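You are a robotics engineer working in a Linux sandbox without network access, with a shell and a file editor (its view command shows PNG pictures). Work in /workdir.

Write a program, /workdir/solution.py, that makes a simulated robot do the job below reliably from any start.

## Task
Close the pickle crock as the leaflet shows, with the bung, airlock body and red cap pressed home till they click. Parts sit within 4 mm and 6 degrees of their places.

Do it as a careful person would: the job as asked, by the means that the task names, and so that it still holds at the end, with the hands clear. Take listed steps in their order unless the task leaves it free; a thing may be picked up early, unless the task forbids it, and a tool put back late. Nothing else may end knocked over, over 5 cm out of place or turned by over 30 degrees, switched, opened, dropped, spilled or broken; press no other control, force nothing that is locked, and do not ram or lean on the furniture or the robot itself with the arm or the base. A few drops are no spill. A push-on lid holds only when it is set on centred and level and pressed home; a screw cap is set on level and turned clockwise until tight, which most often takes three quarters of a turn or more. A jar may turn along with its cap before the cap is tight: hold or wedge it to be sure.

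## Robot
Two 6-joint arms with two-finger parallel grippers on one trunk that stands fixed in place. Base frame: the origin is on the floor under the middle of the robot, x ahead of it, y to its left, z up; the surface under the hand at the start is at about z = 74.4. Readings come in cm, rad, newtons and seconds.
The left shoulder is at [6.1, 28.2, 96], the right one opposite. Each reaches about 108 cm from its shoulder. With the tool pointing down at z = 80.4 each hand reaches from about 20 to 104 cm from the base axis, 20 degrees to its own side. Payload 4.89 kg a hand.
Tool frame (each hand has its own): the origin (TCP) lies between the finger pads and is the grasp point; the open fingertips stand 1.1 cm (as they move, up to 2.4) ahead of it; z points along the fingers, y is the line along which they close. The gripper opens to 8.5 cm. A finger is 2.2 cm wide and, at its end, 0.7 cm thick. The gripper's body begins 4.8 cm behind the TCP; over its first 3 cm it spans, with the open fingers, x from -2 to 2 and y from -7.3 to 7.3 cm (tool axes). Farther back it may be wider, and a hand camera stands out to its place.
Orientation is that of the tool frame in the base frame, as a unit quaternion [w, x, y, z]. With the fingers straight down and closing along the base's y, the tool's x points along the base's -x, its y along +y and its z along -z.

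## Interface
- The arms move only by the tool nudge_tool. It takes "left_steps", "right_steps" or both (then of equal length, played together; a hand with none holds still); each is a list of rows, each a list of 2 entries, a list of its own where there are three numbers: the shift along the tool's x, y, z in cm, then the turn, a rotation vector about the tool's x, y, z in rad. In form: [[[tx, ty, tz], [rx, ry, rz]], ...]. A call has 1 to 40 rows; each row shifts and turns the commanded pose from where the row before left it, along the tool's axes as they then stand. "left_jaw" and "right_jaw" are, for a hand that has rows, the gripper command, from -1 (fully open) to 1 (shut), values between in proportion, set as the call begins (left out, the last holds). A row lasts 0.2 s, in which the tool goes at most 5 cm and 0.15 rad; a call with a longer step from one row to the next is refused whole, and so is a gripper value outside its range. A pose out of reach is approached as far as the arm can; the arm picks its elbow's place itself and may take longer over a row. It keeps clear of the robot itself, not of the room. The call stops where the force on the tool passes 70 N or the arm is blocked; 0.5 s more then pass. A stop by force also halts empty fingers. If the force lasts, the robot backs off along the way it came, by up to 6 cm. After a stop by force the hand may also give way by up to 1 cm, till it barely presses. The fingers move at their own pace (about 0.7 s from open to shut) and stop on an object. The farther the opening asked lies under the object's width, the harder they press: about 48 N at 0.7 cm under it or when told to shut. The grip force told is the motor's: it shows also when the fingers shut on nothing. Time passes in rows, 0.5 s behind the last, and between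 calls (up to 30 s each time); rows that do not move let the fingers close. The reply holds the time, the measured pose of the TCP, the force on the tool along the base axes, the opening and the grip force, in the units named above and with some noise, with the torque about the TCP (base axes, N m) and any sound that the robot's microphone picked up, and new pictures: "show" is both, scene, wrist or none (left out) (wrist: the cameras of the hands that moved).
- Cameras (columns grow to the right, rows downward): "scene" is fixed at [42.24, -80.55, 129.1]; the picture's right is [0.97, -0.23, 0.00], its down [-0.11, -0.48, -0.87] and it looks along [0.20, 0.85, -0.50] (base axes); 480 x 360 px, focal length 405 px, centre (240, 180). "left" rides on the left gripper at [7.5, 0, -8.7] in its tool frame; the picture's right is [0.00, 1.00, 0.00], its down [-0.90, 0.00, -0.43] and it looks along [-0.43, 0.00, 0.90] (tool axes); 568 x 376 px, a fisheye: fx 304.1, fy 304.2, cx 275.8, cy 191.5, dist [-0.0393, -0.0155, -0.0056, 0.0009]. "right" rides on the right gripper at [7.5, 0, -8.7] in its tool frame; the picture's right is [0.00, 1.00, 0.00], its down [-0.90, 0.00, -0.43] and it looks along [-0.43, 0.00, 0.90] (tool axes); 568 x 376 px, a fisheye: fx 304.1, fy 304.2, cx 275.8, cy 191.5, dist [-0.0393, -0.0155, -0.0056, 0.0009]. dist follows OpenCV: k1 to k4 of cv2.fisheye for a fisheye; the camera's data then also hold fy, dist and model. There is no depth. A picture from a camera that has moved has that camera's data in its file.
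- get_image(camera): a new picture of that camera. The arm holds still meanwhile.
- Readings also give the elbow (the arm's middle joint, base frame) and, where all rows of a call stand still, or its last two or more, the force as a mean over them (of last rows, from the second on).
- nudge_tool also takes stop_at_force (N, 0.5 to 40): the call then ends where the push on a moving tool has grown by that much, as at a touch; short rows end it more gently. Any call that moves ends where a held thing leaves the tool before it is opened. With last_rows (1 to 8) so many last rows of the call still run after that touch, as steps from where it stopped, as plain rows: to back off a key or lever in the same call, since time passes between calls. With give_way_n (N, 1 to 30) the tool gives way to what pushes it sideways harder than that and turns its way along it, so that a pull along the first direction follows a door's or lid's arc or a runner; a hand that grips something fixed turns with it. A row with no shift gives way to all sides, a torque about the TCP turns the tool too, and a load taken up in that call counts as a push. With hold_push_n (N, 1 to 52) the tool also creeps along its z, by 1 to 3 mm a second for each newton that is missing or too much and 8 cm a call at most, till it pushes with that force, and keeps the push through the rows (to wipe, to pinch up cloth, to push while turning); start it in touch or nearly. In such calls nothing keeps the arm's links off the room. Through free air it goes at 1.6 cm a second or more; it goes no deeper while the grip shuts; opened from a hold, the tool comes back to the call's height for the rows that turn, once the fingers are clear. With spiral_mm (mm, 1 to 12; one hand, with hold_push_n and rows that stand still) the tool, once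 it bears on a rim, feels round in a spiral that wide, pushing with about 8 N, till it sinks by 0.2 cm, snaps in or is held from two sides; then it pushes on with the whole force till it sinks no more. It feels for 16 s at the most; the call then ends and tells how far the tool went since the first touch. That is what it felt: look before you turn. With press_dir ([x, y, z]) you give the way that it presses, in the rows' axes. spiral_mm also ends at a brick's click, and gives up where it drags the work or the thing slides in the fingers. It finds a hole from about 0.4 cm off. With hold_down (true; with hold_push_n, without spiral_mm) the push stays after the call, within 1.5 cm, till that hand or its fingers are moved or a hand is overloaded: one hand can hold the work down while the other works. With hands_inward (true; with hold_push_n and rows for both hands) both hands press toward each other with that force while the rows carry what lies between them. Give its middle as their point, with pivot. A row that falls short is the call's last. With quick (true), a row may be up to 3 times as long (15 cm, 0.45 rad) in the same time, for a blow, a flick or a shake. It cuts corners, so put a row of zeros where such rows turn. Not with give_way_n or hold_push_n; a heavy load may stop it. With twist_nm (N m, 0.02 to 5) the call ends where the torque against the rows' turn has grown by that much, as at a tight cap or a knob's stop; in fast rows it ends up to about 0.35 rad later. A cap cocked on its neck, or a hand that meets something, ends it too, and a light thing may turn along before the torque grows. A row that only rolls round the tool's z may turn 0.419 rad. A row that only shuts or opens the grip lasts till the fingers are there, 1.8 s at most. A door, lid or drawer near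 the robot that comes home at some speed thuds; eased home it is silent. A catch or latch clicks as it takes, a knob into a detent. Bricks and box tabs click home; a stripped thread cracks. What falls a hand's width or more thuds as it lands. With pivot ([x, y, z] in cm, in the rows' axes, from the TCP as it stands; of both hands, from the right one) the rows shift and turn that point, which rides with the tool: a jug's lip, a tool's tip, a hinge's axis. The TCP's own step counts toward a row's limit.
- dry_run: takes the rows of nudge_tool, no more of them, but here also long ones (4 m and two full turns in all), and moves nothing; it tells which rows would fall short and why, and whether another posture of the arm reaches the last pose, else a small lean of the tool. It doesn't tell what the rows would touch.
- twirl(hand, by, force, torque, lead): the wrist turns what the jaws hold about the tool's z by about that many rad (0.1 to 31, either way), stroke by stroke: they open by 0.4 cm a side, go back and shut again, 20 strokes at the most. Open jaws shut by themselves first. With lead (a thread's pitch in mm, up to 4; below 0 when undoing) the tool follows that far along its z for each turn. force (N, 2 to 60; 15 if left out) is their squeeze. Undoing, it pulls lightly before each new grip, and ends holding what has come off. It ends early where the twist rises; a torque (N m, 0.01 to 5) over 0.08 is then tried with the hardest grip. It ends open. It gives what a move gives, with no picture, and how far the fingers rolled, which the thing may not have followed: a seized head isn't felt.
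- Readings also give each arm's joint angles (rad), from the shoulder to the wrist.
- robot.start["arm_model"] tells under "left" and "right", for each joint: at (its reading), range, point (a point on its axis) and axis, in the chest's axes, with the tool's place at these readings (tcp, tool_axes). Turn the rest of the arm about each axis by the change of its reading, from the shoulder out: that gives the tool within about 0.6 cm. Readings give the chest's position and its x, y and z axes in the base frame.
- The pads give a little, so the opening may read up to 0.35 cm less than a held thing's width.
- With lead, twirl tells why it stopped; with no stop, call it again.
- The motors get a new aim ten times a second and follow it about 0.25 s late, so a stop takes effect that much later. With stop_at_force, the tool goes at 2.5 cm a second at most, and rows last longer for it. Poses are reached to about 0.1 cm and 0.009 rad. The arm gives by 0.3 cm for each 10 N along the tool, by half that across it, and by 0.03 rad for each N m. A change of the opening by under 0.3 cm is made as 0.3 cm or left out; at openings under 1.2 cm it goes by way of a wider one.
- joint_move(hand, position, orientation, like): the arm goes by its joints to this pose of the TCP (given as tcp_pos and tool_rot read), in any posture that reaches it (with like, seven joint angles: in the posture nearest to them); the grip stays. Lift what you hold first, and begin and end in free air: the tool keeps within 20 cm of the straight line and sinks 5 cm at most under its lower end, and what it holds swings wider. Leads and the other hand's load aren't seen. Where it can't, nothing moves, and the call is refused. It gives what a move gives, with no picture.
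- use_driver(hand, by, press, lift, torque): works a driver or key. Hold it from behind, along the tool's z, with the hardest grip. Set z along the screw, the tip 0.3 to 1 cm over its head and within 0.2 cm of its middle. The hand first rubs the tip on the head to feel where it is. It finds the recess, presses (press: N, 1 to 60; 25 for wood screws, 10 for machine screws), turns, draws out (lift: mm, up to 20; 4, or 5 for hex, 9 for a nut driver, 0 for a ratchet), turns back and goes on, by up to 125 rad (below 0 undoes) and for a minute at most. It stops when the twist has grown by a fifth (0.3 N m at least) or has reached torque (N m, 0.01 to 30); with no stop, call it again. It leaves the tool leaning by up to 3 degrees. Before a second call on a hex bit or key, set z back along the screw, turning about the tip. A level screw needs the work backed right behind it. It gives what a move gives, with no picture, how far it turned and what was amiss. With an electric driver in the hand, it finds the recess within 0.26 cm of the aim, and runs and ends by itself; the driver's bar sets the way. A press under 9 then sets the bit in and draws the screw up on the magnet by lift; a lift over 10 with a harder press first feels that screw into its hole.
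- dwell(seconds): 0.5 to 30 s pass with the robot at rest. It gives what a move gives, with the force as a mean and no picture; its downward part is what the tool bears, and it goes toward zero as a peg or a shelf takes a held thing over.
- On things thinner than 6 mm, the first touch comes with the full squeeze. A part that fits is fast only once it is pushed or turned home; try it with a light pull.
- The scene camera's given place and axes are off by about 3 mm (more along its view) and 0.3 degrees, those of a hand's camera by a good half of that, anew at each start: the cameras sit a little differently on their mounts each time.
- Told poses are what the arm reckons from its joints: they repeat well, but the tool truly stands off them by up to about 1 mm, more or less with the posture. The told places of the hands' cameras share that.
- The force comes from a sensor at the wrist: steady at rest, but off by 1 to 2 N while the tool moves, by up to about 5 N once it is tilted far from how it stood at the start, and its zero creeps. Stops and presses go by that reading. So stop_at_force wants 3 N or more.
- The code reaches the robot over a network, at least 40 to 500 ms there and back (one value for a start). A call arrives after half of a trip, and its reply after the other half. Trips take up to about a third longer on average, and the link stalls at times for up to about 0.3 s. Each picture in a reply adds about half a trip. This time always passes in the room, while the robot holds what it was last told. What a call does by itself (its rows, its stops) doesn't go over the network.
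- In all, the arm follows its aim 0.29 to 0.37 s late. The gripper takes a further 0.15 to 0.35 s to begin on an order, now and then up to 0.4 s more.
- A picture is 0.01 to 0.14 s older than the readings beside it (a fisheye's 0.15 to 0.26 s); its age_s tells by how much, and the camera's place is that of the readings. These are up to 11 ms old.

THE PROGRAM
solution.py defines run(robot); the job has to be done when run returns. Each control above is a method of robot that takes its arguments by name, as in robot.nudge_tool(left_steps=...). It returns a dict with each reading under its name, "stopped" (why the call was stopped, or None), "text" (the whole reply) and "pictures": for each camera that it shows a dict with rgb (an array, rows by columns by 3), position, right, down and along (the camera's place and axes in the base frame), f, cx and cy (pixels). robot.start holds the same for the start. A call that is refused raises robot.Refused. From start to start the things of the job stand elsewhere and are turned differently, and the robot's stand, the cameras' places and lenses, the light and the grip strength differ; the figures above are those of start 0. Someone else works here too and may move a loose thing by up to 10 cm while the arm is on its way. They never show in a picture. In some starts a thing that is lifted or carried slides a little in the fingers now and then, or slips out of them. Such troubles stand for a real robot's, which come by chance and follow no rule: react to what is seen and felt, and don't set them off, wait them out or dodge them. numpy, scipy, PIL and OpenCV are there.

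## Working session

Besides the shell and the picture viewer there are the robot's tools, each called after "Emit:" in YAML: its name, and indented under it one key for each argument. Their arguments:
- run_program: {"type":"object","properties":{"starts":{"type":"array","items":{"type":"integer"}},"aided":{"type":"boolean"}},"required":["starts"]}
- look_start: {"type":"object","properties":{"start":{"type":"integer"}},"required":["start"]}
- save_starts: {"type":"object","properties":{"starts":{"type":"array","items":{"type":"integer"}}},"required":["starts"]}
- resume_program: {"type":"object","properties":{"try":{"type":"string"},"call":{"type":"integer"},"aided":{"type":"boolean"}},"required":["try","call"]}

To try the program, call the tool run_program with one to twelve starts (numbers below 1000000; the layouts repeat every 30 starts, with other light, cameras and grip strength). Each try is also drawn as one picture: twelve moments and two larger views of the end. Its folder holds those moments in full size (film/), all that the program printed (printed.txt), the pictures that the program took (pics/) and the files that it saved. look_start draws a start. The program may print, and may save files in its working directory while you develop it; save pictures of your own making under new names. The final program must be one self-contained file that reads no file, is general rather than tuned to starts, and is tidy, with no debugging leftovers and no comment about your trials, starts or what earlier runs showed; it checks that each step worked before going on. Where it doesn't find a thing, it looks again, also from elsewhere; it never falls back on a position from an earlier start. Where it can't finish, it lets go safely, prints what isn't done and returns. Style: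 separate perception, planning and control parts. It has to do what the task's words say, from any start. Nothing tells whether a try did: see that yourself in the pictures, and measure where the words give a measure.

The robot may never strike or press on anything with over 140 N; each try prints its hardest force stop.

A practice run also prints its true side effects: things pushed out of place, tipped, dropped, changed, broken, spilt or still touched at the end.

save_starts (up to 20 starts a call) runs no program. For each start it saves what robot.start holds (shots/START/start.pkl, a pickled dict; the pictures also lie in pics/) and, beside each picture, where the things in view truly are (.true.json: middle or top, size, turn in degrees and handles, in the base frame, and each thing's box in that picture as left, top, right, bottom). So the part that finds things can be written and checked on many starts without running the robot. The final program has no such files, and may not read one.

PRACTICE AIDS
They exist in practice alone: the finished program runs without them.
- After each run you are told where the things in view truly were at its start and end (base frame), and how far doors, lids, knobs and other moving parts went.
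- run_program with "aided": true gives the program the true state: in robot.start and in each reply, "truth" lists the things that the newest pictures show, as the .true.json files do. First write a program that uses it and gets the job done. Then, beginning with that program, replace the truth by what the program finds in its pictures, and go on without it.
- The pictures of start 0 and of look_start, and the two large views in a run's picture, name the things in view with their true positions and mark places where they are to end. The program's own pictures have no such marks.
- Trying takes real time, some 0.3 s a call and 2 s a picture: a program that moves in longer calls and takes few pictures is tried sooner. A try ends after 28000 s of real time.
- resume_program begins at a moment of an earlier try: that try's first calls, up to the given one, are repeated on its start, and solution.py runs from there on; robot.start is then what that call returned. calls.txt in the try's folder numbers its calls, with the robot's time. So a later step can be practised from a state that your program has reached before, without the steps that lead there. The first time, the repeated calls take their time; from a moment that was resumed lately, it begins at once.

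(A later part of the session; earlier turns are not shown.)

```bash
cd /workdir && wc -l src/*.py && cat build.sh && cat src/a_head.py src/b_view.py
```

```text
  194 src/a_head.py
  260 src/b_view.py
  335 src/c_find.py
  426 src/d_plan.py
  171 src/e_control.py
  283 src/f_job.py
 1669 total
#!/bin/bash
cd /workdir; cat src/*.py > solution.py; for f in "$@"; do cat dev/$f.py >> solution.py; done; python -c "import ast;ast.parse(open('/workdir/solution.py').read())"
"""Close the pickle crock: plate, two weights, gasket, lid, bung, airlock body, float, cap.

Lengths are in cm, angles in rad, forces in N, all in the robot's base frame unless noted.
The file has five parts: the model of the parts, perception, planning, control and the job.
"""
from dataclasses import dataclass, replace
from functools import cached_property

import cv2
import numpy as np
from scipy import ndimage
from scipy.spatial.transform import Rotation

# ======================================================================================
# Model: geometry helpers, the gripper and the parts
# ======================================================================================

X, Y, UP = np.eye(3)
SIDES = {"left": 1, "right": -1}
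TOOL_DOWN = np.diag([-1.0, 1.0, -1.0])
FULL_OPENING = 8.5
PAD_HALF_WIDTH = 1.1
TABLE_GUESS = 74.4
CAMERA_MOUNT = np.array([7.5, 0.0, -8.7])
CAMERA_PITCH = 0.4447
CAMERA_AXES = np.array([[0.0, 1.0, 0.0],
                        [-np.cos(CAMERA_PITCH), 0.0, -np.sin(CAMERA_PITCH)],
                        [-np.sin(CAMERA_PITCH), 0.0, np.cos(CAMERA_PITCH)]])


def norm(v):
    return np.linalg.norm(v, axis=-1)


def unit(v):
    return v / (norm(v)[..., None] + 1e-12)


def turn(rotvec):
    return Rotation.from_rotvec(rotvec).as_matrix()


def rotvec(matrix):
    return Rotation.from_matrix(matrix).as_rotvec()


def angle_between(a, b):
    return float(np.arctan2(norm(np.cross(a, b)), a @ b))


def heading(yaw):
    return np.array([np.cos(yaw), np.sin(yaw), 0.0])


def at_height(point, z):
    return np.array([point[0], point[1], z])


def fingertip(opening):
    """How far the fingertips stand ahead of the TCP; they swing on links 5.7 cm long."""
    return np.sqrt(5.7 ** 2 - (opening / 2 - 0.65) ** 2) - 3.3


@dataclass(frozen=True, eq=False)
class Pose:
    """A frame: origin p and axes in the columns of R."""
    p: np.ndarray
    R: np.ndarray

    def outward(self, points):
        return points @ self.R.T + self.p

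    def inward(self, points):
        return (points - self.p) @ self.R

    def shifted(self, shift):
        return Pose(self.p + shift, self.R)

    def turned(self, rotation, pivot):
        return Pose(pivot + rotation @ (self.p - pivot), rotation @ self.R)

    def times(self, other):
        return Pose(self.outward(other.p), self.R @ other.R)

    def inverse(self):
        return Pose(-self.p @ self.R, self.R.T)

    @property
    def axis(self):
        return self.R[:, 2]


@dataclass(frozen=True, eq=False)
class Shape:
    """A round part: its bulk as coaxial tubes (inner radius, outer radius, from z, to z) and the
    circles (radius, z) that show as edges. Other shapes have only straight edges."""
    name: str
    colour: str = ""
    tubes: tuple = ()
    rims: tuple = ()
    edges: tuple = ()

    @cached_property
    def radius(self):
        return max(tube[1] for tube in self.tubes)

    @cached_property
    def height(self):
        return max(tube[3] for tube in self.tubes)


def mirrored(edges):
    return tuple(np.array(edge) * [1, side, 1] for edge in edges for side in (1, -1))


CROCK = Shape("crock", "brown",
              ((0, 6.2, 0, 7.5), (5.4, 6.2, 7.5, 12.2), (5.6, 7.38, 12.2, 13.0), (6.95, 7.38, 13.0, 14.6)),
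              ((6.2, 0.2), (5.38, 7.5), (5.4, 11.45), (6.95, 14.6), (7.38, 14.6)))
PLATE = Shape("brine plate", "white", ((0, 5.25, 0, 0.4), (0, 0.78, 0.4, 4.7), (0, 0.5, 4.7, 5.0)),
              ((5.25, 0.4), (0.78, 4.7), (0.5, 5.0)))
WEIGHT = Shape("weight", "blue", ((1.1, 2.9, 0, 0.2), (0.88, 2.9, 0.2, 1.5), (1.1, 2.9, 1.5, 1.7)),
               ((2.9, 0), (2.9, 1.7), (0.88, 1.5), (1.1, 1.7)))
GASKET = Shape("gasket", "orange", ((5.55, 6.7, 0, 0.9),), ((5.55, 0), (6.7, 0), (5.55, 0.9), (6.7, 0.9)))
LID = Shape("lid", "brown", ((1.08, 6.7, 0, 0.7), (1.08, 2.1, 0.7, 2.7), (1.25, 2.1, 2.7, 2.9)),
            ((6.7, 0.1), (6.7, 0.7), (1.08, 2.7), (1.25, 2.9), (2.1, 2.9)))
BUNG = Shape("bung", "black", ((0.52, 0.88, 0, 0.15), (0.52, 1.02, 0.15, 1.2), (0.52, 1.7, 1.2, 2.3),
                               (0.7, 1.7, 2.3, 2.5)),
             ((0.88, 0), (1.7, 1.2), (1.7, 2.5), (0.52, 2.3)))
BODY = Shape("airlock body", "glass", ((0, 0.4, 0, 0.12), (0, 0.5, 0.12, 2.0), (0, 1.75, 2.0, 2.4),
                                       (1.45, 1.75, 2.4, 7.2)),
             ((0.4, 0), (1.75, 2.0), (1.45, 7.2), (1.75, 7.15)))
FLOAT = Shape("float", "green", ((0.8, 1.1, 0, 3.1), (0, 1.0, 3.1, 3.2)),
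              ((0.8, 0), (1.08, 0), (1.05, 3.15)))
CAP = Shape("red cap", "red", ((1.8, 2.14, 0, 1.25), (0, 2.0, 1.25, 1.4)),
            ((1.8, 0), (2.14, 0), (2.14, 1.25), (2.0, 1.4)))
HOLDER = Shape("airlock holder", "wood", ((0, 5.0, 0, 2.4),))

LEAFLET_HALF_WIDTH, LEAFLET_RUN, LEAFLET_HEIGHT = 21.0, 13.4, 26.5
LEAFLET = Shape("leaflet", "paper", edges=mirrored((
    ((0, 0, 0.2), (0, LEAFLET_HALF_WIDTH, 0.2)),
    ((0, LEAFLET_HALF_WIDTH, 0.2), (LEAFLET_RUN, LEAFLET_HALF_WIDTH, LEAFLET_HEIGHT)))))

# The worktop's origin is the middle of its front edge; walls rise just beyond its left and back edges.
WORKTOP_HALF_WIDTH, WORKTOP_DEPTH, WALL_GAP = 68.0, 80.0, 2.0
WORKTOP = Shape("worktop", "teal")

# The outline of the open fingers as the hand camera sees it, in the tool frame.
FINGERS = Shape("fingers", edges=mirrored((
    ((0.472, 4.27, 1.136), (-0.728, 4.27, 1.132)),
    ((-1.128, 4.299, 0.329), (-1.128, 4.294, -2.171)),
    ((1.072, 4.35, 0.85), (1.072, 4.8, 0.86)),
    ((1.072, 4.955, 0.73), (1.072, 4.955, 0.179)),
    ((1.072, 5.315, -0.471), (1.072, 5.318, -2.471)),
    ((1.072, 5.854, -3.39), (1.072, 6.299, -3.554)),
    ((1.072, 7.555, -4.071), (1.072, 7.443, -4.969)),
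)))


@dataclass(frozen=True, eq=False)
class Thing:
    """A shape at a pose whose origin is the middle of its foot."""
    shape: Shape
    pose: Pose

    def point(self, along):
        return self.pose.p + along * self.pose.axis

    @property
    def middle(self):
        return self.point(self.shape.height / 2) if self.shape.tubes else self.pose.p

    @property
    def lean(self):
        return angle_between(self.pose.axis, UP)

    def shifted(self, shift):
        return Thing(self.shape, self.pose.shifted(shift))

    def turned(self, rotation, pivot=None):
        return Thing(self.shape, self.pose.turned(rotation, self.middle if pivot is None else pivot))

    def hull(self, count=16):
        """Points on the outer rims of all tubes."""
        ring = np.array([heading(a) for a in np.linspace(0, 2 * np.pi, count, endpoint=False)])
        return self.pose.outward(np.concatenate(
            [ring * outer + UP * z for _, outer, low, high in self.shape.tubes for z in (low, high)]))

    def resting(self, z):
        """The same thing raised or lowered so that it rests on the level z."""
        return self.shifted(UP * (z - self.hull(48)[:, 2].min()))


def upright(shape, point, z):
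    return Thing(shape, Pose(at_height(point, z), np.eye(3)))


# ======================================================================================
# Perception: cameras, edge fitting and finding things on the table
# ======================================================================================

TABLE_RGB = np.array([135.0, 158.0, 156.0])
FISHEYE_RADIUS = 0.96


@dataclass(frozen=True, eq=False)
class View:
    """A picture with its camera's pose (axes: right, down, along) and the hand that took it."""
    picture: dict
    camera: Pose
    tool: Pose = None
    opening: float = FULL_OPENING

    def project(self, points):
        x, y, z = np.moveaxis(self.camera.inward(points), -1, 0)
        lens = self.picture
        off_axis = np.hypot(x, y) + 1e-9
        angle = np.minimum(np.arctan2(off_axis, z), 1.4)
        if lens.get("model") == "fisheye":
            scale = angle * np.polyval([*lens["dist"][::-1], 1.0], angle ** 2) / off_axis
        else:
            scale = np.tan(angle) / off_axis
        return np.stack([lens["cx"] - 0.5 + lens["f"] * scale * x,
                         lens["cy"] - 0.5 + lens.get("fy", lens["f"]) * scale * y], -1)

    def narrowed(self, share):
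        """The view in which shapes look as they do when the fingers squash them to a share of their width."""
        return replace(self, picture={**self.picture, "f": self.picture["f"] * share})

    def in_frame(self, pixels):
        rows, columns = self.picture["rgb"].shape[:2]
        centre = [self.picture["cx"], self.picture["cy"]]
        return ((pixels > 4).all(-1) & (pixels < [columns - 5, rows - 16]).all(-1)
                & (norm(pixels - centre) < FISHEYE_RADIUS * self.picture["f"]))

    def sees(self, points, blockers=()):
        """Which points lie in the picture and are hidden neither by the fingers nor by blockers."""
        pixels = self.project(points)
        seen = self.in_frame(pixels) & (sample(self.finger_mask, pixels) < 0.5)
        for blocker in blockers:
            seen &= ~hides(blocker, points, self.camera.p, grow=0.1)
        return seen

    @cached_property
    def finger_mask(self):
        mask = np.zeros(self.picture["rgb"].shape[:2], np.float32)
        if self.tool is None:
            return mask
        tip, inner = fingertip(self.opening), self.opening / 2
        blocks = (((1.1, inner, inner + 0.7, tip), (1.1, inner, inner + 0.7, tip - 3.8)),
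                  ((1.0, inner, inner + 1.2, tip - 0.9), (1.0, inner, inner + 1.2, tip - 3.8)),
                  ((1.3, inner, inner + 1.5, tip - 3.7), (1.5, inner, inner + 3.2, tip - 4.6),
                   (1.9, 0.7, 6.5, -6.5)))
        for side in (1, -1):
            for block in blocks:
                corners = np.array([[x, side * y, z] for half, near, far, z in block
                                    for x in (half, -half) for y in (near, far)])
                pixels = self.project(self.tool.outward(corners)).round().astype(np.int32)
                cv2.fillConvexPoly(mask, cv2.convexHull(pixels), 1.0)
        return cv2.dilate(mask, np.ones((7, 7), np.uint8))

    @cached_property
    def colours(self):
        """The picture, balanced so that the worktop has its usual colour."""
        rgb = self.picture["rgb"].astype(np.float32)
        pixels = rgb[::4, ::4].reshape(-1, 3)
        bright = pixels[:, 1] > 0.6 * np.percentile(pixels[:, 1], 75)
        cool = pixels[:, 0] <= 1.03 * pixels[:, 1]
        chosen = bright & cool if (bright & cool).mean() > 0.05 else bright
        return cv2.GaussianBlur(rgb * (TABLE_RGB / np.median(pixels[chosen], 0)).astype(np.float32),
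                                (0, 0), 0.7)

    @cached_property
    def tints(self):
        """The picture with its tints boosted, which brings out clear plastic."""
        r, g, b = np.moveaxis(self.colours, -1, 0)
        return cv2.GaussianBlur(np.dstack([g, 7 * (b - g), 3 * (r - 0.87 * g)]), (0, 0), 0.9)

    @cached_property
    def colour_edges(self):
        return edge_field(np.sqrt(self.colours + 12) * 24)

    @cached_property
    def tint_edges(self):
        return edge_field(self.tints)


def edge_field(image):
    """Per pixel: how clearly it lies on an edge (0 to 1) times cos and sin of twice its normal."""
    gx = cv2.Sobel(image, cv2.CV_32F, 1, 0, scale=1 / 8)
    gy = cv2.Sobel(image, cv2.CV_32F, 0, 1, scale=1 / 8)
    tensor = np.dstack([(gx * gx - gy * gy).mean(-1), 2 * (gx * gy).mean(-1)])
    strength = np.sqrt(norm(tensor))
    clarity = (strength / (cv2.dilate(strength, np.ones((5, 5), np.uint8)) + 1e-3)) ** 2
    clarity *= strength ** 2 / (strength ** 2 + 2.5 ** 2)
    return (unit(tensor) * clarity[..., None]).astype(np.float32)


def sample(image, pixels, interpolation=cv2.INTER_LINEAR):
    """Interpolated image values at an array of pixels."""
    grid = pixels.reshape(-1, pixels.shape[-2], 2).astype(np.float32)
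    if not grid.size:
        return np.zeros(pixels.shape[:-1] + image.shape[2:])
    values = cv2.remap(image, grid, None, interpolation, borderMode=cv2.BORDER_REPLICATE)
    return values.reshape(pixels.shape[:-1] + image.shape[2:])


def hides(thing, points, eye, grow=-0.03):
    """Which points a round thing, grown by some margin, hides from an eye."""
    start = thing.pose.inward(points)
    ray = thing.pose.inward(eye) - start
    rise = np.where(abs(ray[..., 2]) < 1e-6, 1e-6, ray[..., 2])
    a = (ray[..., :2] ** 2).sum(-1) + 1e-12
    b = (ray[..., :2] * start[..., :2]).sum(-1)
    c = (start[..., :2] ** 2).sum(-1)
    hidden = np.zeros(points.shape[:-1], bool)
    for inner, outer, low, high in thing.shape.tubes:
        ends = (np.clip((low - grow - start[..., 2]) / rise, 0, 1),
                np.clip((high + grow - start[..., 2]) / rise, 0, 1))
        first, last = np.minimum(*ends), np.maximum(*ends)
        entry, leave, closest = ((a * t + 2 * b) * t + c for t in (first, last, np.clip(-b / a, first, last)))
        hidden |= ((last > first) & (closest < (outer + grow) ** 2)
                   & (np.maximum(entry, leave) > max(inner - grow, 0) ** 2))
    return hidden


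def outline(thing, view, blockers=()):
    """Points on the visible edges of a thing and, for each, the edge's normal in the picture."""
    points, tangents = [], []
    lines = list(thing.shape.edges)
    eye = thing.pose.inward(view.camera.p)
    for _, outer, low, high in thing.shape.tubes:
        if norm(eye[:2]) > 1.2 * outer and high - low > 0.45:
            for side in (1, -1):
                spoke = outer * heading(np.arctan2(eye[1], eye[0]) + side * np.arccos(outer / norm(eye[:2])))
                lines.append((spoke + UP * low, spoke + UP * high))
    for start, end in lines:
        seen_length = norm(np.cross(end - start, unit(eye - start)))
        count = int(np.clip(3 * seen_length, 1 if thing.shape.tubes else 8, 14))
        points.append(start + (np.arange(count)[:, None] + 0.5) / count * (end - start))
        tangents.append(np.tile(unit(end - start), (count, 1)))
    for radius, z in thing.shape.rims:
        angles = np.linspace(0, 2 * np.pi, int(32 * np.sqrt(radius)), endpoint=False)
        spokes = np.stack([np.cos(angles), np.sin(angles), 0 * angles], -1)
        points.append(radius * spokes + UP * z)
        tangents.append(np.cross(UP, spokes))
    points = thing.pose.outward(np.concatenate(points))
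    tangents = np.concatenate(tangents) @ thing.pose.R.T
    if thing.shape is not FINGERS:
        seen = view.sees(points, blockers) & ~hides(thing, points, view.camera.p)
        points, tangents = points[seen], tangents[seen]
    direction = unit(view.project(points + 0.01 * tangents) - view.project(points))
    return points, direction[:, ::-1] * [1, -1]


def edge_scores(thing, views, shifts, blockers=()):
    """For each shift of a thing, the share (0 to 1) of its outline that lies on picture edges."""
    total, count = np.zeros(len(shifts)), 12.0
    for view in views:
        points, normals = outline(thing, view, blockers)
        if len(points) < 6:
            continue
        edges = view.tint_edges if thing.shape is BODY else view.colour_edges
        field = sample(edges, view.project(points + shifts[:, None]))
        doubled = np.stack([normals[:, 0] ** 2 - normals[:, 1] ** 2, 2 * normals.prod(1)], -1)
        along = np.maximum((field * doubled).sum(-1), 0)
        weight = np.clip((40 / norm(view.camera.p - thing.middle)) ** 2, 0.4, 1.0)
        total += weight * (along ** 3 / ((field ** 2).sum(-1) + 1e-6)).sum(1)
        count += weight * len(points)
    return total / count


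def edge_score(thing, views, blockers=()):
    return edge_scores(thing, views, np.zeros((1, 3)), blockers)[0]


def grid(reach, step, first=X, second=Y):
    """Shifts on a square grid, within a circle, in the plane of two directions."""
    ticks = np.arange(-round(reach / step), round(reach / step) + 1) * step
    shifts = (ticks[:, None, None] * first + ticks[None, :, None] * second).reshape(-1, 3)
    return shifts[norm(shifts) < reach + step / 2]


def best_match(guesses, views, shifts, blockers=()):
    """The guess and shift whose outline matches the pictures best."""
    scores = np.array([edge_scores(guess, views, shifts, blockers) for guess in guesses])
    which, shift = np.unravel_index(scores.argmax(), scores.shape)
    return guesses[which].shifted(shifts[shift])


def edge_offsets(image, pixels, normals, reach):
    """Along each normal: how far the nearest clear edge lies (px), and how much to trust it."""
    steps = np.arange(-reach - 1, reach + 1.01, 0.25)
    profile = sample(image, pixels[:, None] + steps[:, None] * normals[:, None], cv2.INTER_CUBIC)
    slope = norm(profile[:, 6:] - profile[:, :-6]) / 2.6
    steps = steps[4:-4]
    before, here, after = slope[:, :-2], slope[:, 1:-1], slope[:, 2:]
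    peaks = np.where((here >= before) & (here > after), here, 0)
    pick = np.arange(len(pixels)), (np.sqrt(peaks) * np.exp(-(steps / reach) ** 2)).argmax(1)
    bend = np.minimum(before[pick] - 2 * here[pick] + after[pick], -1e-6)
    offsets = steps[pick[1]] + 0.25 * np.clip((before[pick] - after[pick]) / (2 * bend), -0.5, 0.5)
    return offsets, peaks[pick] ** 2 / (peaks[pick] ** 2 + 5.0 ** 2)


def refine(thing, views, freedom, blockers=(), frame=np.eye(3), pivot=None, prior=None):
    """Fit a thing's outline to the picture edges.

    freedom holds how far it may plausibly lie from the prior: three shifts along and three
    turns about the axes of frame; a zero locks that motion.
    """
    free = np.flatnonzero(freedom)
    stiffness = np.diag(1 / np.array(freedom, float)[free] ** 2)
    pivot = thing.pose.inward(thing.middle if pivot is None else pivot)
    home = (prior or thing).pose
    for reach in (3.0, 2.5, 2.0, 2.0):
        centre = thing.pose.outward(pivot)
        rows, offsets, trust = [], [], []
        for view in views:
            points, normals = outline(thing, view, blockers)
            if len(points) < 6:
                continue
            pixels = view.project(points)
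            motions = [frame[:, k] if k < 3 else np.cross(frame[:, k - 3], points - centre) for k in free]
            rows.append(np.stack([((view.project(points + 1e-3 * motion) - pixels) * normals).sum(1) / 1e-3
                                  for motion in motions], 1))
            found = edge_offsets(view.tints if thing.shape is BODY else view.colours, pixels, normals, reach)
            offsets.append(found[0])
            trust.append(found[1])
        if not rows:
            return thing
        rows, offsets, trust = np.concatenate(rows), np.concatenate(offsets), np.concatenate(trust)
        gone = np.concatenate([(centre - home.outward(pivot)) @ frame,
                               rotvec(thing.pose.R @ home.R.T) @ frame])[free]
        step = np.zeros(6)
        for scale in (2.0, 1.2, 0.8, 0.6, 0.5):
            weighted = rows.T * (trust / (1 + ((offsets - rows @ step[free]) / scale) ** 2) ** 1.5)
            step[free] = np.linalg.solve(weighted @ rows + stiffness, weighted @ offsets - stiffness @ gone)
        thing = thing.turned(turn(frame @ step[3:]), centre).shifted(frame @ step[:3])
    return thing


def told_camera(picture):
    axes = np.array([picture["right"], picture["down"], picture["along"]], float).T
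    return Pose(np.array(picture["position"], float), Rotation.from_matrix(axes).as_matrix())


def find_mount(pictures):
    """The true pose of a hand camera in its tool frame, from pictures of the open fingers."""
    nominal, tool = Pose(CAMERA_MOUNT, CAMERA_AXES.T), Pose(np.zeros(3), np.eye(3))
    views = [View(picture, nominal, tool, FULL_OPENING) for picture in pictures]
    sight = unit(CAMERA_MOUNT)
    guesses = [Thing(FINGERS, tool.shifted(sight * depth)) for depth in np.arange(-0.75, 0.76, 0.15)]
    fingers = best_match(guesses, views[:3], grid(0.65, 0.05, Y, np.cross(Y, sight)))
    fingers = refine(fingers, views, (1, 1, 1, 5e-4, 5e-4, 5e-4), pivot=CAMERA_MOUNT)
    return fingers.pose.inverse().times(nominal)
```

```bash
cd /workdir && cat src/c_find.py
```

```text
def ramp(value, zero, one):
    return np.clip((value - zero) / (one - zero), 0, 1)


def likeness(colour, rgb):
    """How much (0 to 1) balanced picture values look like a named colour."""
    r, g, b = np.moveaxis(np.log((rgb + 10) / (TABLE_RGB + 10).astype(np.float32)), -1, 0)
    if colour == "blue":
        return ramp(b - g, 0.1, 0.28) * ramp(b - r, 0.05, 0.35)
    if colour == "green":
        return ramp(g - r, 0.12, 0.35) * ramp(g - b, 0.08, 0.25)
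    if colour == "red":
        return ramp(r - g, 0.3, 0.6) * ramp(b - g, -0.18, -0.04)
    if colour == "orange":
        return ramp(r - g, 0.35, 0.65) * ramp(g - b, 0.05, 0.25)
    if colour == "brown":
        return ramp(r - g, 0.2, 0.45) * ramp(g - b, -0.06, 0.08)
    if colour == "wood":
        return ramp(g - b, 0.07, 0.18) * ramp(r - g, 0.55, 0.4) * ramp(r - g, 0.05, 0.12) * ramp(g, -0.35, -0.1)
    if colour == "black":
        return ramp(np.maximum(np.maximum(r, g), b), -0.45, -0.8)
    if colour == "white":
        return ramp(np.minimum(r - 0.12, b), -0.02, 0.2) * ramp(r - g, 0.04, 0.11)
    if colour == "teal":
        return ramp(r - g, 0.16, 0.03) * ramp(g, -0.7, -0.25)
    if colour == "paper":
        return ramp(r - g, 0.04, 0.12)
    return ramp(abs(r - g), 0.26, 0.16) * ramp(abs(b - g), 0.2, 0.12) * ramp(g, -0.9, -0.6)


def resting_ways(shape, point, table):
    """The ways a part can rest at a place on the table: the usual ones and those after a fall."""
    standing = upright(shape, point, table)

    def leaning(lean, yaws):
        return [standing.turned(turn(UP * yaw) @ turn(Y * lean)).resting(table) for yaw in yaws]

    around = np.radians(np.arange(0, 360, 10))
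    if shape is BODY:
        return leaning(np.pi / 2, around), leaning(np.pi, [0])
    if shape is FLOAT:
        return [standing], leaning(np.pi, [0]) + leaning(np.pi / 2, around)
    if shape is BUNG:
        return [standing], leaning(np.pi, [0]) + leaning(np.pi / 2, around) + leaning(1.0, around)
    if shape is CAP:
        return [standing], leaning(np.pi, [0]) + leaning(np.pi / 2, around)
    if shape is WEIGHT:
        return [standing], leaning(np.pi / 2, around[:18])
    if shape is LID:
        return [standing], leaning(np.pi, [0])
    return [standing], []


class TableMap:
    """Several views laid over each other on a level grid, to search the worktop for things."""

    CELL = 0.4
    XS, YS = np.arange(26, 122, CELL), np.arange(-86, 86, CELL)

    def __init__(self, views, table, blockers=()):
        self.views, self.table, self.blockers = views, table, blockers
        self.cells = np.stack([*np.meshgrid(self.XS, self.YS, indexing="ij"),
                               np.full((len(self.XS), len(self.YS)), table)], -1)
        self.levels = {}

    def layers(self, height):
        """Each view's colours and weights on the grid, at a height over the table."""
        if height not in self.levels:
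            points = self.cells + UP * height
            self.levels[height] = []
            for view in self.views:
                ray = view.camera.p - points
                weight = view.sees(points, self.blockers) * unit(ray)[..., 2] * 40 / np.maximum(norm(ray), 30)
                self.levels[height].append((sample(view.colours, view.project(points)), weight))
        return self.levels[height]

    def evidence(self, colour, height):
        total, weights = 0, 0.05
        for rgb, weight in self.layers(height):
            total = total + weight * (self.sheen(rgb) if colour == "glass" else likeness(colour, rgb))
            weights = weights + weight
        return (total / weights).astype(np.float32)

    @staticmethod
    def sheen(rgb):
        """Clear plastic shows as a patch a little bluer, and in streaks lighter, than the worktop round it."""
        def over_ground(values, scale):
            coded = np.clip(values * scale + 128, 0, 255).astype(np.uint8)
            return (coded.astype(np.float32) - cv2.medianBlur(coded, 27)) / scale

        _, g, b = np.moveaxis(np.log((rgb + 10) / 166), -1, 0)
        bluer, lighter = over_ground(b - g, 600), over_ground(g, 200)
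        return (ramp(bluer + 0.1 * np.clip(lighter, -0.1, 0.15), 0.005, 0.035) * ramp(bluer, 0.2, 0.12)
                * likeness("dull", rgb))

    def disc_mean(self, values, inner, outer):
        ticks = np.arange(-int(outer / self.CELL), int(outer / self.CELL) + 1) * self.CELL
        radius = np.hypot(*np.meshgrid(ticks, ticks))
        kernel = ((radius >= inner) & (radius <= outer)).astype(np.float32)
        return cv2.filter2D(values, -1, kernel / kernel.sum(), borderType=cv2.BORDER_CONSTANT)

    def candidates(self, shape, others, count=4):
        """Places where the shape's colour stands out from the worktop, best first, with a rating."""
        height = 14.0 if shape is CROCK else 1.3
        radius = {BODY: 2.2, HOLDER: 3.8, FLOAT: 1.3}.get(shape, shape.radius)
        colour = self.evidence(shape.colour, height)
        rating = self.disc_mean(colour, 5.5 if shape in (CROCK, GASKET) else 0, radius)
        rating -= self.disc_mean(colour, radius + 1.2, radius + 2.6)
        if shape is GASKET:
            rating -= self.disc_mean(colour, 0, 4.5)
        rating *= self.disc_mean(self.evidence("dull", height), radius + 1.2, radius + 3.5)
        for other in others:
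            gap = footprint_gap(other, self.cells)
            rating *= ramp(gap, 1.5, 6) if other.shape is WORKTOP else gap > 0.6 * radius
        peaks = np.argwhere((rating == ndimage.maximum_filter(rating, 11)) & (rating > 0.04))
        peaks = sorted(map(tuple, peaks), key=lambda cell: -rating[cell])[:count]
        return [(self.cells[cell], rating[cell]) for cell in peaks if rating[cell] > 0.3 * rating[peaks[0]]]

    def find(self, shape, others=()):
        """The best match of a round part that is none of the others, or None."""
        best, best_rating = None, 0
        for point, rating in self.candidates(shape, others):
            thing, score = self.fit_at(shape, point, fallen=0.75)
            if score > least_score(shape) and score * np.sqrt(rating) > best_rating:
                best, best_rating = thing, score * np.sqrt(rating)
        return best

    def fit_at(self, shape, point, fallen=0.85):
        """The best fit of a part near a point, with its score; a fallen part's score counts less."""
        views = [view for view in self.views if view.sees(point + UP * [[1], [shape.height]], self.blockers).any()]
        views = sorted(views, key=lambda view: norm(view.camera.p - point))[:5]
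        fits = []
        for guesses, favour in zip(resting_ways(shape, point, self.table), (1.0, fallen)):
            if guesses:
                thing = best_match(guesses, views, grid(max(1.5, 0.35 * shape.radius), 0.2), self.blockers)
                thing = refine(thing, views, (1, 1, 0, 0, 0, 0.2), self.blockers)
                fits.append((thing, favour * edge_score(thing, views, self.blockers)))
        return max(fits, key=lambda fit: fit[1])

    def find_crock(self):
        """The crock with its height left free, which also tells the level of the table."""
        fits = []
        for point, _ in self.candidates(CROCK, (), 3):
            guesses = [upright(CROCK, point, self.table + rise) for rise in np.arange(-2.0, 1.7, 0.4)]
            views = sorted(self.views, key=lambda view: norm(view.camera.p + 15 * X - point))[:5]
            crock = refine(best_match(guesses, views, grid(2.0, 0.25)), self.views, (1, 1, 1, 0, 0, 0))
            fits.append((crock, edge_score(crock, self.views)))
        crock, score = max(fits, key=lambda fit: fit[1], default=(None, 0))
        return crock if score > least_score(CROCK) else None

    def find_holder(self, others):
        places = [point for point, rating in self.candidates(HOLDER, others, 1) if rating > 0.15]
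        return upright(HOLDER, places[0], self.table) if places else None

    def find_worktop(self):
        """The worktop, found by its front and right edges, where its colour ends."""
        seen = sum(weight for _, weight in self.layers(0.0)) > 0.2
        cells, colour = self.cells[seen], self.evidence(WORKTOP.colour, 0.0)[seen]

        def sharpest_rise(places):
            bins = ((places - places.min()) / self.CELL).astype(int)
            sums, counts = (np.convolve(np.bincount(bins, weights), np.ones(5)) for weights in (colour, None))
            means = sums / (counts + 1)
            rise = (means[5:] - means[:-5]) * np.minimum(counts[5:], counts[:-5])
            return rise.max(), places.min() + (rise.argmax() + 1) * self.CELL

        guesses = []
        for yaw in np.radians(np.arange(-25, 25.1, 0.5)):
            R = turn(UP * yaw)
            (front_rise, front), (right_rise, right) = sharpest_rise(cells @ R[:, 0]), sharpest_rise(cells @ R[:, 1])
            guesses.append((front_rise + right_rise, Pose(R @ [front, right + WORKTOP_HALF_WIDTH, self.table], R)))
        return Thing(WORKTOP, max(guesses, key=lambda guess: guess[0])[1])

    def find_leaflet(self):
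        """The leaflet, found by its lower edge: a wide strip of paper with worktop before and beside it."""
        paper = self.evidence("paper", 1.3)
        ticks = np.arange(-70, 71) * self.CELL
        offsets = np.stack([*np.meshgrid(ticks, ticks, indexing="ij"), np.zeros((141, 141))], -1)
        guesses = []
        for yaw in np.radians(np.arange(-36, 37, 2)):
            ahead, aside, _ = np.moveaxis(offsets @ turn(UP * yaw), -1, 0)
            within, strip = abs(aside) < LEAFLET_HALF_WIDTH, (ahead > 0) & (ahead < 6)
            zones = (strip & within, (ahead < 0) & (ahead > -4) & within, strip & ~within & (abs(aside) < 26))
            kernel = sum(share * zone / zone.sum() for share, zone in zip((1, -0.6, -0.4), zones))
            rating = cv2.filter2D(paper, -1, kernel.astype(np.float32), borderType=cv2.BORDER_REPLICATE)
            cell = np.unravel_index(rating.argmax(), rating.shape)
            guesses.append((rating[cell], Thing(LEAFLET, Pose(self.cells[cell], turn(UP * yaw)))))
        rating, leaflet = max(guesses, key=lambda guess: guess[0])
        if rating < 0.2:
            return None
        turned = [leaflet.turned(turn(UP * yaw)) for yaw in np.radians(np.arange(-3, 3.1, 1))]
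        return refine(best_match(turned, self.views, grid(2.4, 0.3), self.blockers), self.views,
                      (1, 1, 0, 0, 0, 0.1), self.blockers)


def least_score(shape):
    """The least share of a shape's outline that has to show for it to count as seen."""
    return 0.09 if shape is BODY else 0.2


def footprint_gap(thing, points):
    """How far points lie, seen from above, outside the ground that a thing covers, or inside the worktop."""
    ahead, aside, _ = np.moveaxis(thing.pose.inward(points), -1, 0)
    if thing.shape is WORKTOP:
        return np.min([ahead, WORKTOP_DEPTH - ahead, WORKTOP_HALF_WIDTH - abs(aside)], 0)
    if thing.shape is LEAFLET:
        return np.maximum(-ahead, abs(aside) - LEAFLET_HALF_WIDTH)
    reach = max(thing.shape.radius, np.sin(thing.lean) * thing.shape.height / 2)
    return norm((points - thing.middle)[..., :2]) - reach


def find_near(thing, views, reach, blockers=(), rise=0.0):
    """A resting thing within reach of where it is expected, or None; rise frees its height."""
    guesses = [thing.shifted(UP * rise * way) for way in ((0, 1, -1) if rise else (0,))]
    if np.sin(thing.lean) > 0.3:
        guesses = [thing.turned(turn(UP * yaw)) for yaw in np.radians(np.arange(-9, 10, 3))]
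    found = best_match(guesses, views, grid(reach, max(0.08, reach / 16)), blockers)
    found = refine(found, views, (1, 1, rise, 0, 0, 0.2 * (np.sin(thing.lean) > 0.3)), blockers)
    return found if edge_score(found, views, blockers) > least_score(thing.shape) else None


def find_in_hand(expected, view):
    """A carried part, looked for round its expected pose in case it has slid in the fingers."""
    tool = view.tool
    if expected.shape is BUNG:
        view = view.narrowed(min(1.0, (view.opening + 0.05) / (2 * BUNG.radius)))
    pivot = tool.outward(UP * (fingertip(view.opening) - 0.6))
    guesses = [expected.turned(turn(tool.R[:, 1] * tilt), pivot) for tilt in np.radians(np.arange(-18, 19, 3))]
    found = best_match(guesses, [view], grid(1.2, 0.08, tool.R[:, 0], tool.R[:, 2]))
    found = refine(found, [view], (0.2, 0.05, 0.2, 0.005, 0.1, 0.005), frame=tool.R, pivot=pivot)
    kept = refine(expected, [view], (0.01, 0.01, 0.01, 0, 0.002, 0), frame=tool.R, pivot=pivot)
    return found if edge_score(found, [view]) > 1.15 * edge_score(kept, [view]) + 0.01 else kept


def colour_share(thing, views, blockers=()):
    """How much (0 to 1) the upper faces of a round thing show its colour."""
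    ring = np.array([heading(yaw) for yaw in np.linspace(0, 2 * np.pi, 24, endpoint=False)])
    points = thing.pose.outward(np.concatenate([ring * (inner + outer) / 2 + UP * high
                                                for inner, outer, _, high in thing.shape.tubes]))
    shares = [likeness(thing.shape.colour, sample(view.colours, view.project(points)))
              [view.sees(points, blockers) & ~hides(thing, points, view.camera.p)] for view in views]
    return np.concatenate([*shares, [0.0]]).mean()


def find_on_crock(seat, views, top, stack):
    """A part that was let go over its seat: in it, hanging askew, or lying at the height top. None if absent."""
    shape = seat.shape
    askew = [seat.resting(top)] + [seat.turned(turn(heading(yaw) * lean)).resting(seat.pose.p[2])
                                   for yaw in np.radians(np.arange(0, 360, 30)) for lean in (0.06, 0.12, 0.2)]
    fits = []
    for guesses, shifts, favour in (([seat], grid(0.5, 0.07), 1.15), (askew, grid(1.8, 0.15), 1.0)):
        part = refine(best_match(guesses, views, shifts, stack), views, (1, 1, 0.1, 0.02, 0.02, 0), stack)
        fits.append((part, favour * edge_score(part, views, stack)))
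    part, score = max(fits, key=lambda fit: fit[1])
    return part if score > least_score(shape) else None


@dataclass
class Scene:
    """What is known: the crock with the parts set in it, the loose parts, and what is to be left alone."""
    crock: Thing
    fitted: list
    loose: list
    fixtures: list

    @property
    def table(self):
        return self.crock.pose.p[2]

    @property
    def stack(self):
        return [self.crock, *self.fitted]

    def things(self, without=()):
        return [thing for thing in self.stack + self.loose + self.fixtures if thing not in without]

    def on_crock(self, part):
        return part.middle[2] > self.table + CROCK.height / 2

    def move_crock(self, crock):
        """Take over a new measure of the crock; its foot gives the level of the table."""
        shift = crock.pose.p - self.crock.pose.p
        self.fitted = [part.shifted(shift) for part in self.fitted]
        self.loose = [part.shifted(shift * UP) for part in self.loose]
        self.crock = crock

    def update(self, part, found):
        """Put a new measure of a loose part in its place; with None, take the part off the table."""
        self.loose.remove(min((thing for thing in self.loose if thing.shape is part.shape),
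                              key=lambda thing: norm(thing.middle - part.middle)))
        self.loose += [found] if found else []
        return found

    def follow_crock(self, views, held):
        """Take over the crock's new place if the views show it clearly elsewhere."""
        staying = edge_scores(self.crock, views, grid(0.6, 0.12), self.fitted + held).max()
        if staying < 1.3 * least_score(CROCK):
            moved = best_match([self.crock.shifted(shift) for shift in grid(10.5, 3)], views, grid(2.2, 0.3), held)
            moved = refine(moved, views, (1, 1, 0, 0, 0, 0), held)
            inside = [part.shifted(moved.pose.p - self.crock.pose.p) for part in self.fitted]
            if edge_score(moved, views, inside + held) > max(1.5 * staying, 1.3 * least_score(CROCK)):
                self.move_crock(moved)

    def refit(self, views, blockers, guide=CROCK):
        """Measure the crock, and the guiding part in it, from close by; tells whether the crock was seen."""
        crock = find_near(self.crock, views, 1.2, self.fitted + blockers, rise=0.2)
        if crock is None:
            return False
        self.move_crock(crock)
        for place, part in enumerate(self.fitted):
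            if part.shape is guide:
                others = [thing for thing in self.stack if thing is not part]
                self.fitted[place] = find_near(part, views, 0.3, others + blockers) or part
        return True


def read_scene(views, wanted, earlier=None):
    """Find the crock, the wanted shapes and what else stands on the table; None without a crock."""
    crock = TableMap(views, earlier.table if earlier else TABLE_GUESS).find_crock()
    if crock is None:
        return None
    scene = Scene(crock, [], [], [])
    if earlier:
        scene = replace(earlier, loose=[], fixtures=[])
        scene.move_crock(refine(crock.resting(earlier.table), views, (1, 1, 0, 0, 0, 0)))
    chart = TableMap(views, scene.table, scene.stack)
    scene.fixtures += filter(None, [chart.find_worktop(), chart.find_leaflet()])
    for shape in (GASKET, LID, PLATE, WEIGHT, HOLDER, CAP, FLOAT, BUNG, BODY):
        for _ in range(wanted.count(shape)):
            scene.loose += filter(None, [chart.find(shape, scene.things())])
        if shape is HOLDER:
            scene.fixtures += filter(None, [chart.find_holder(scene.things())])
    return scene
```

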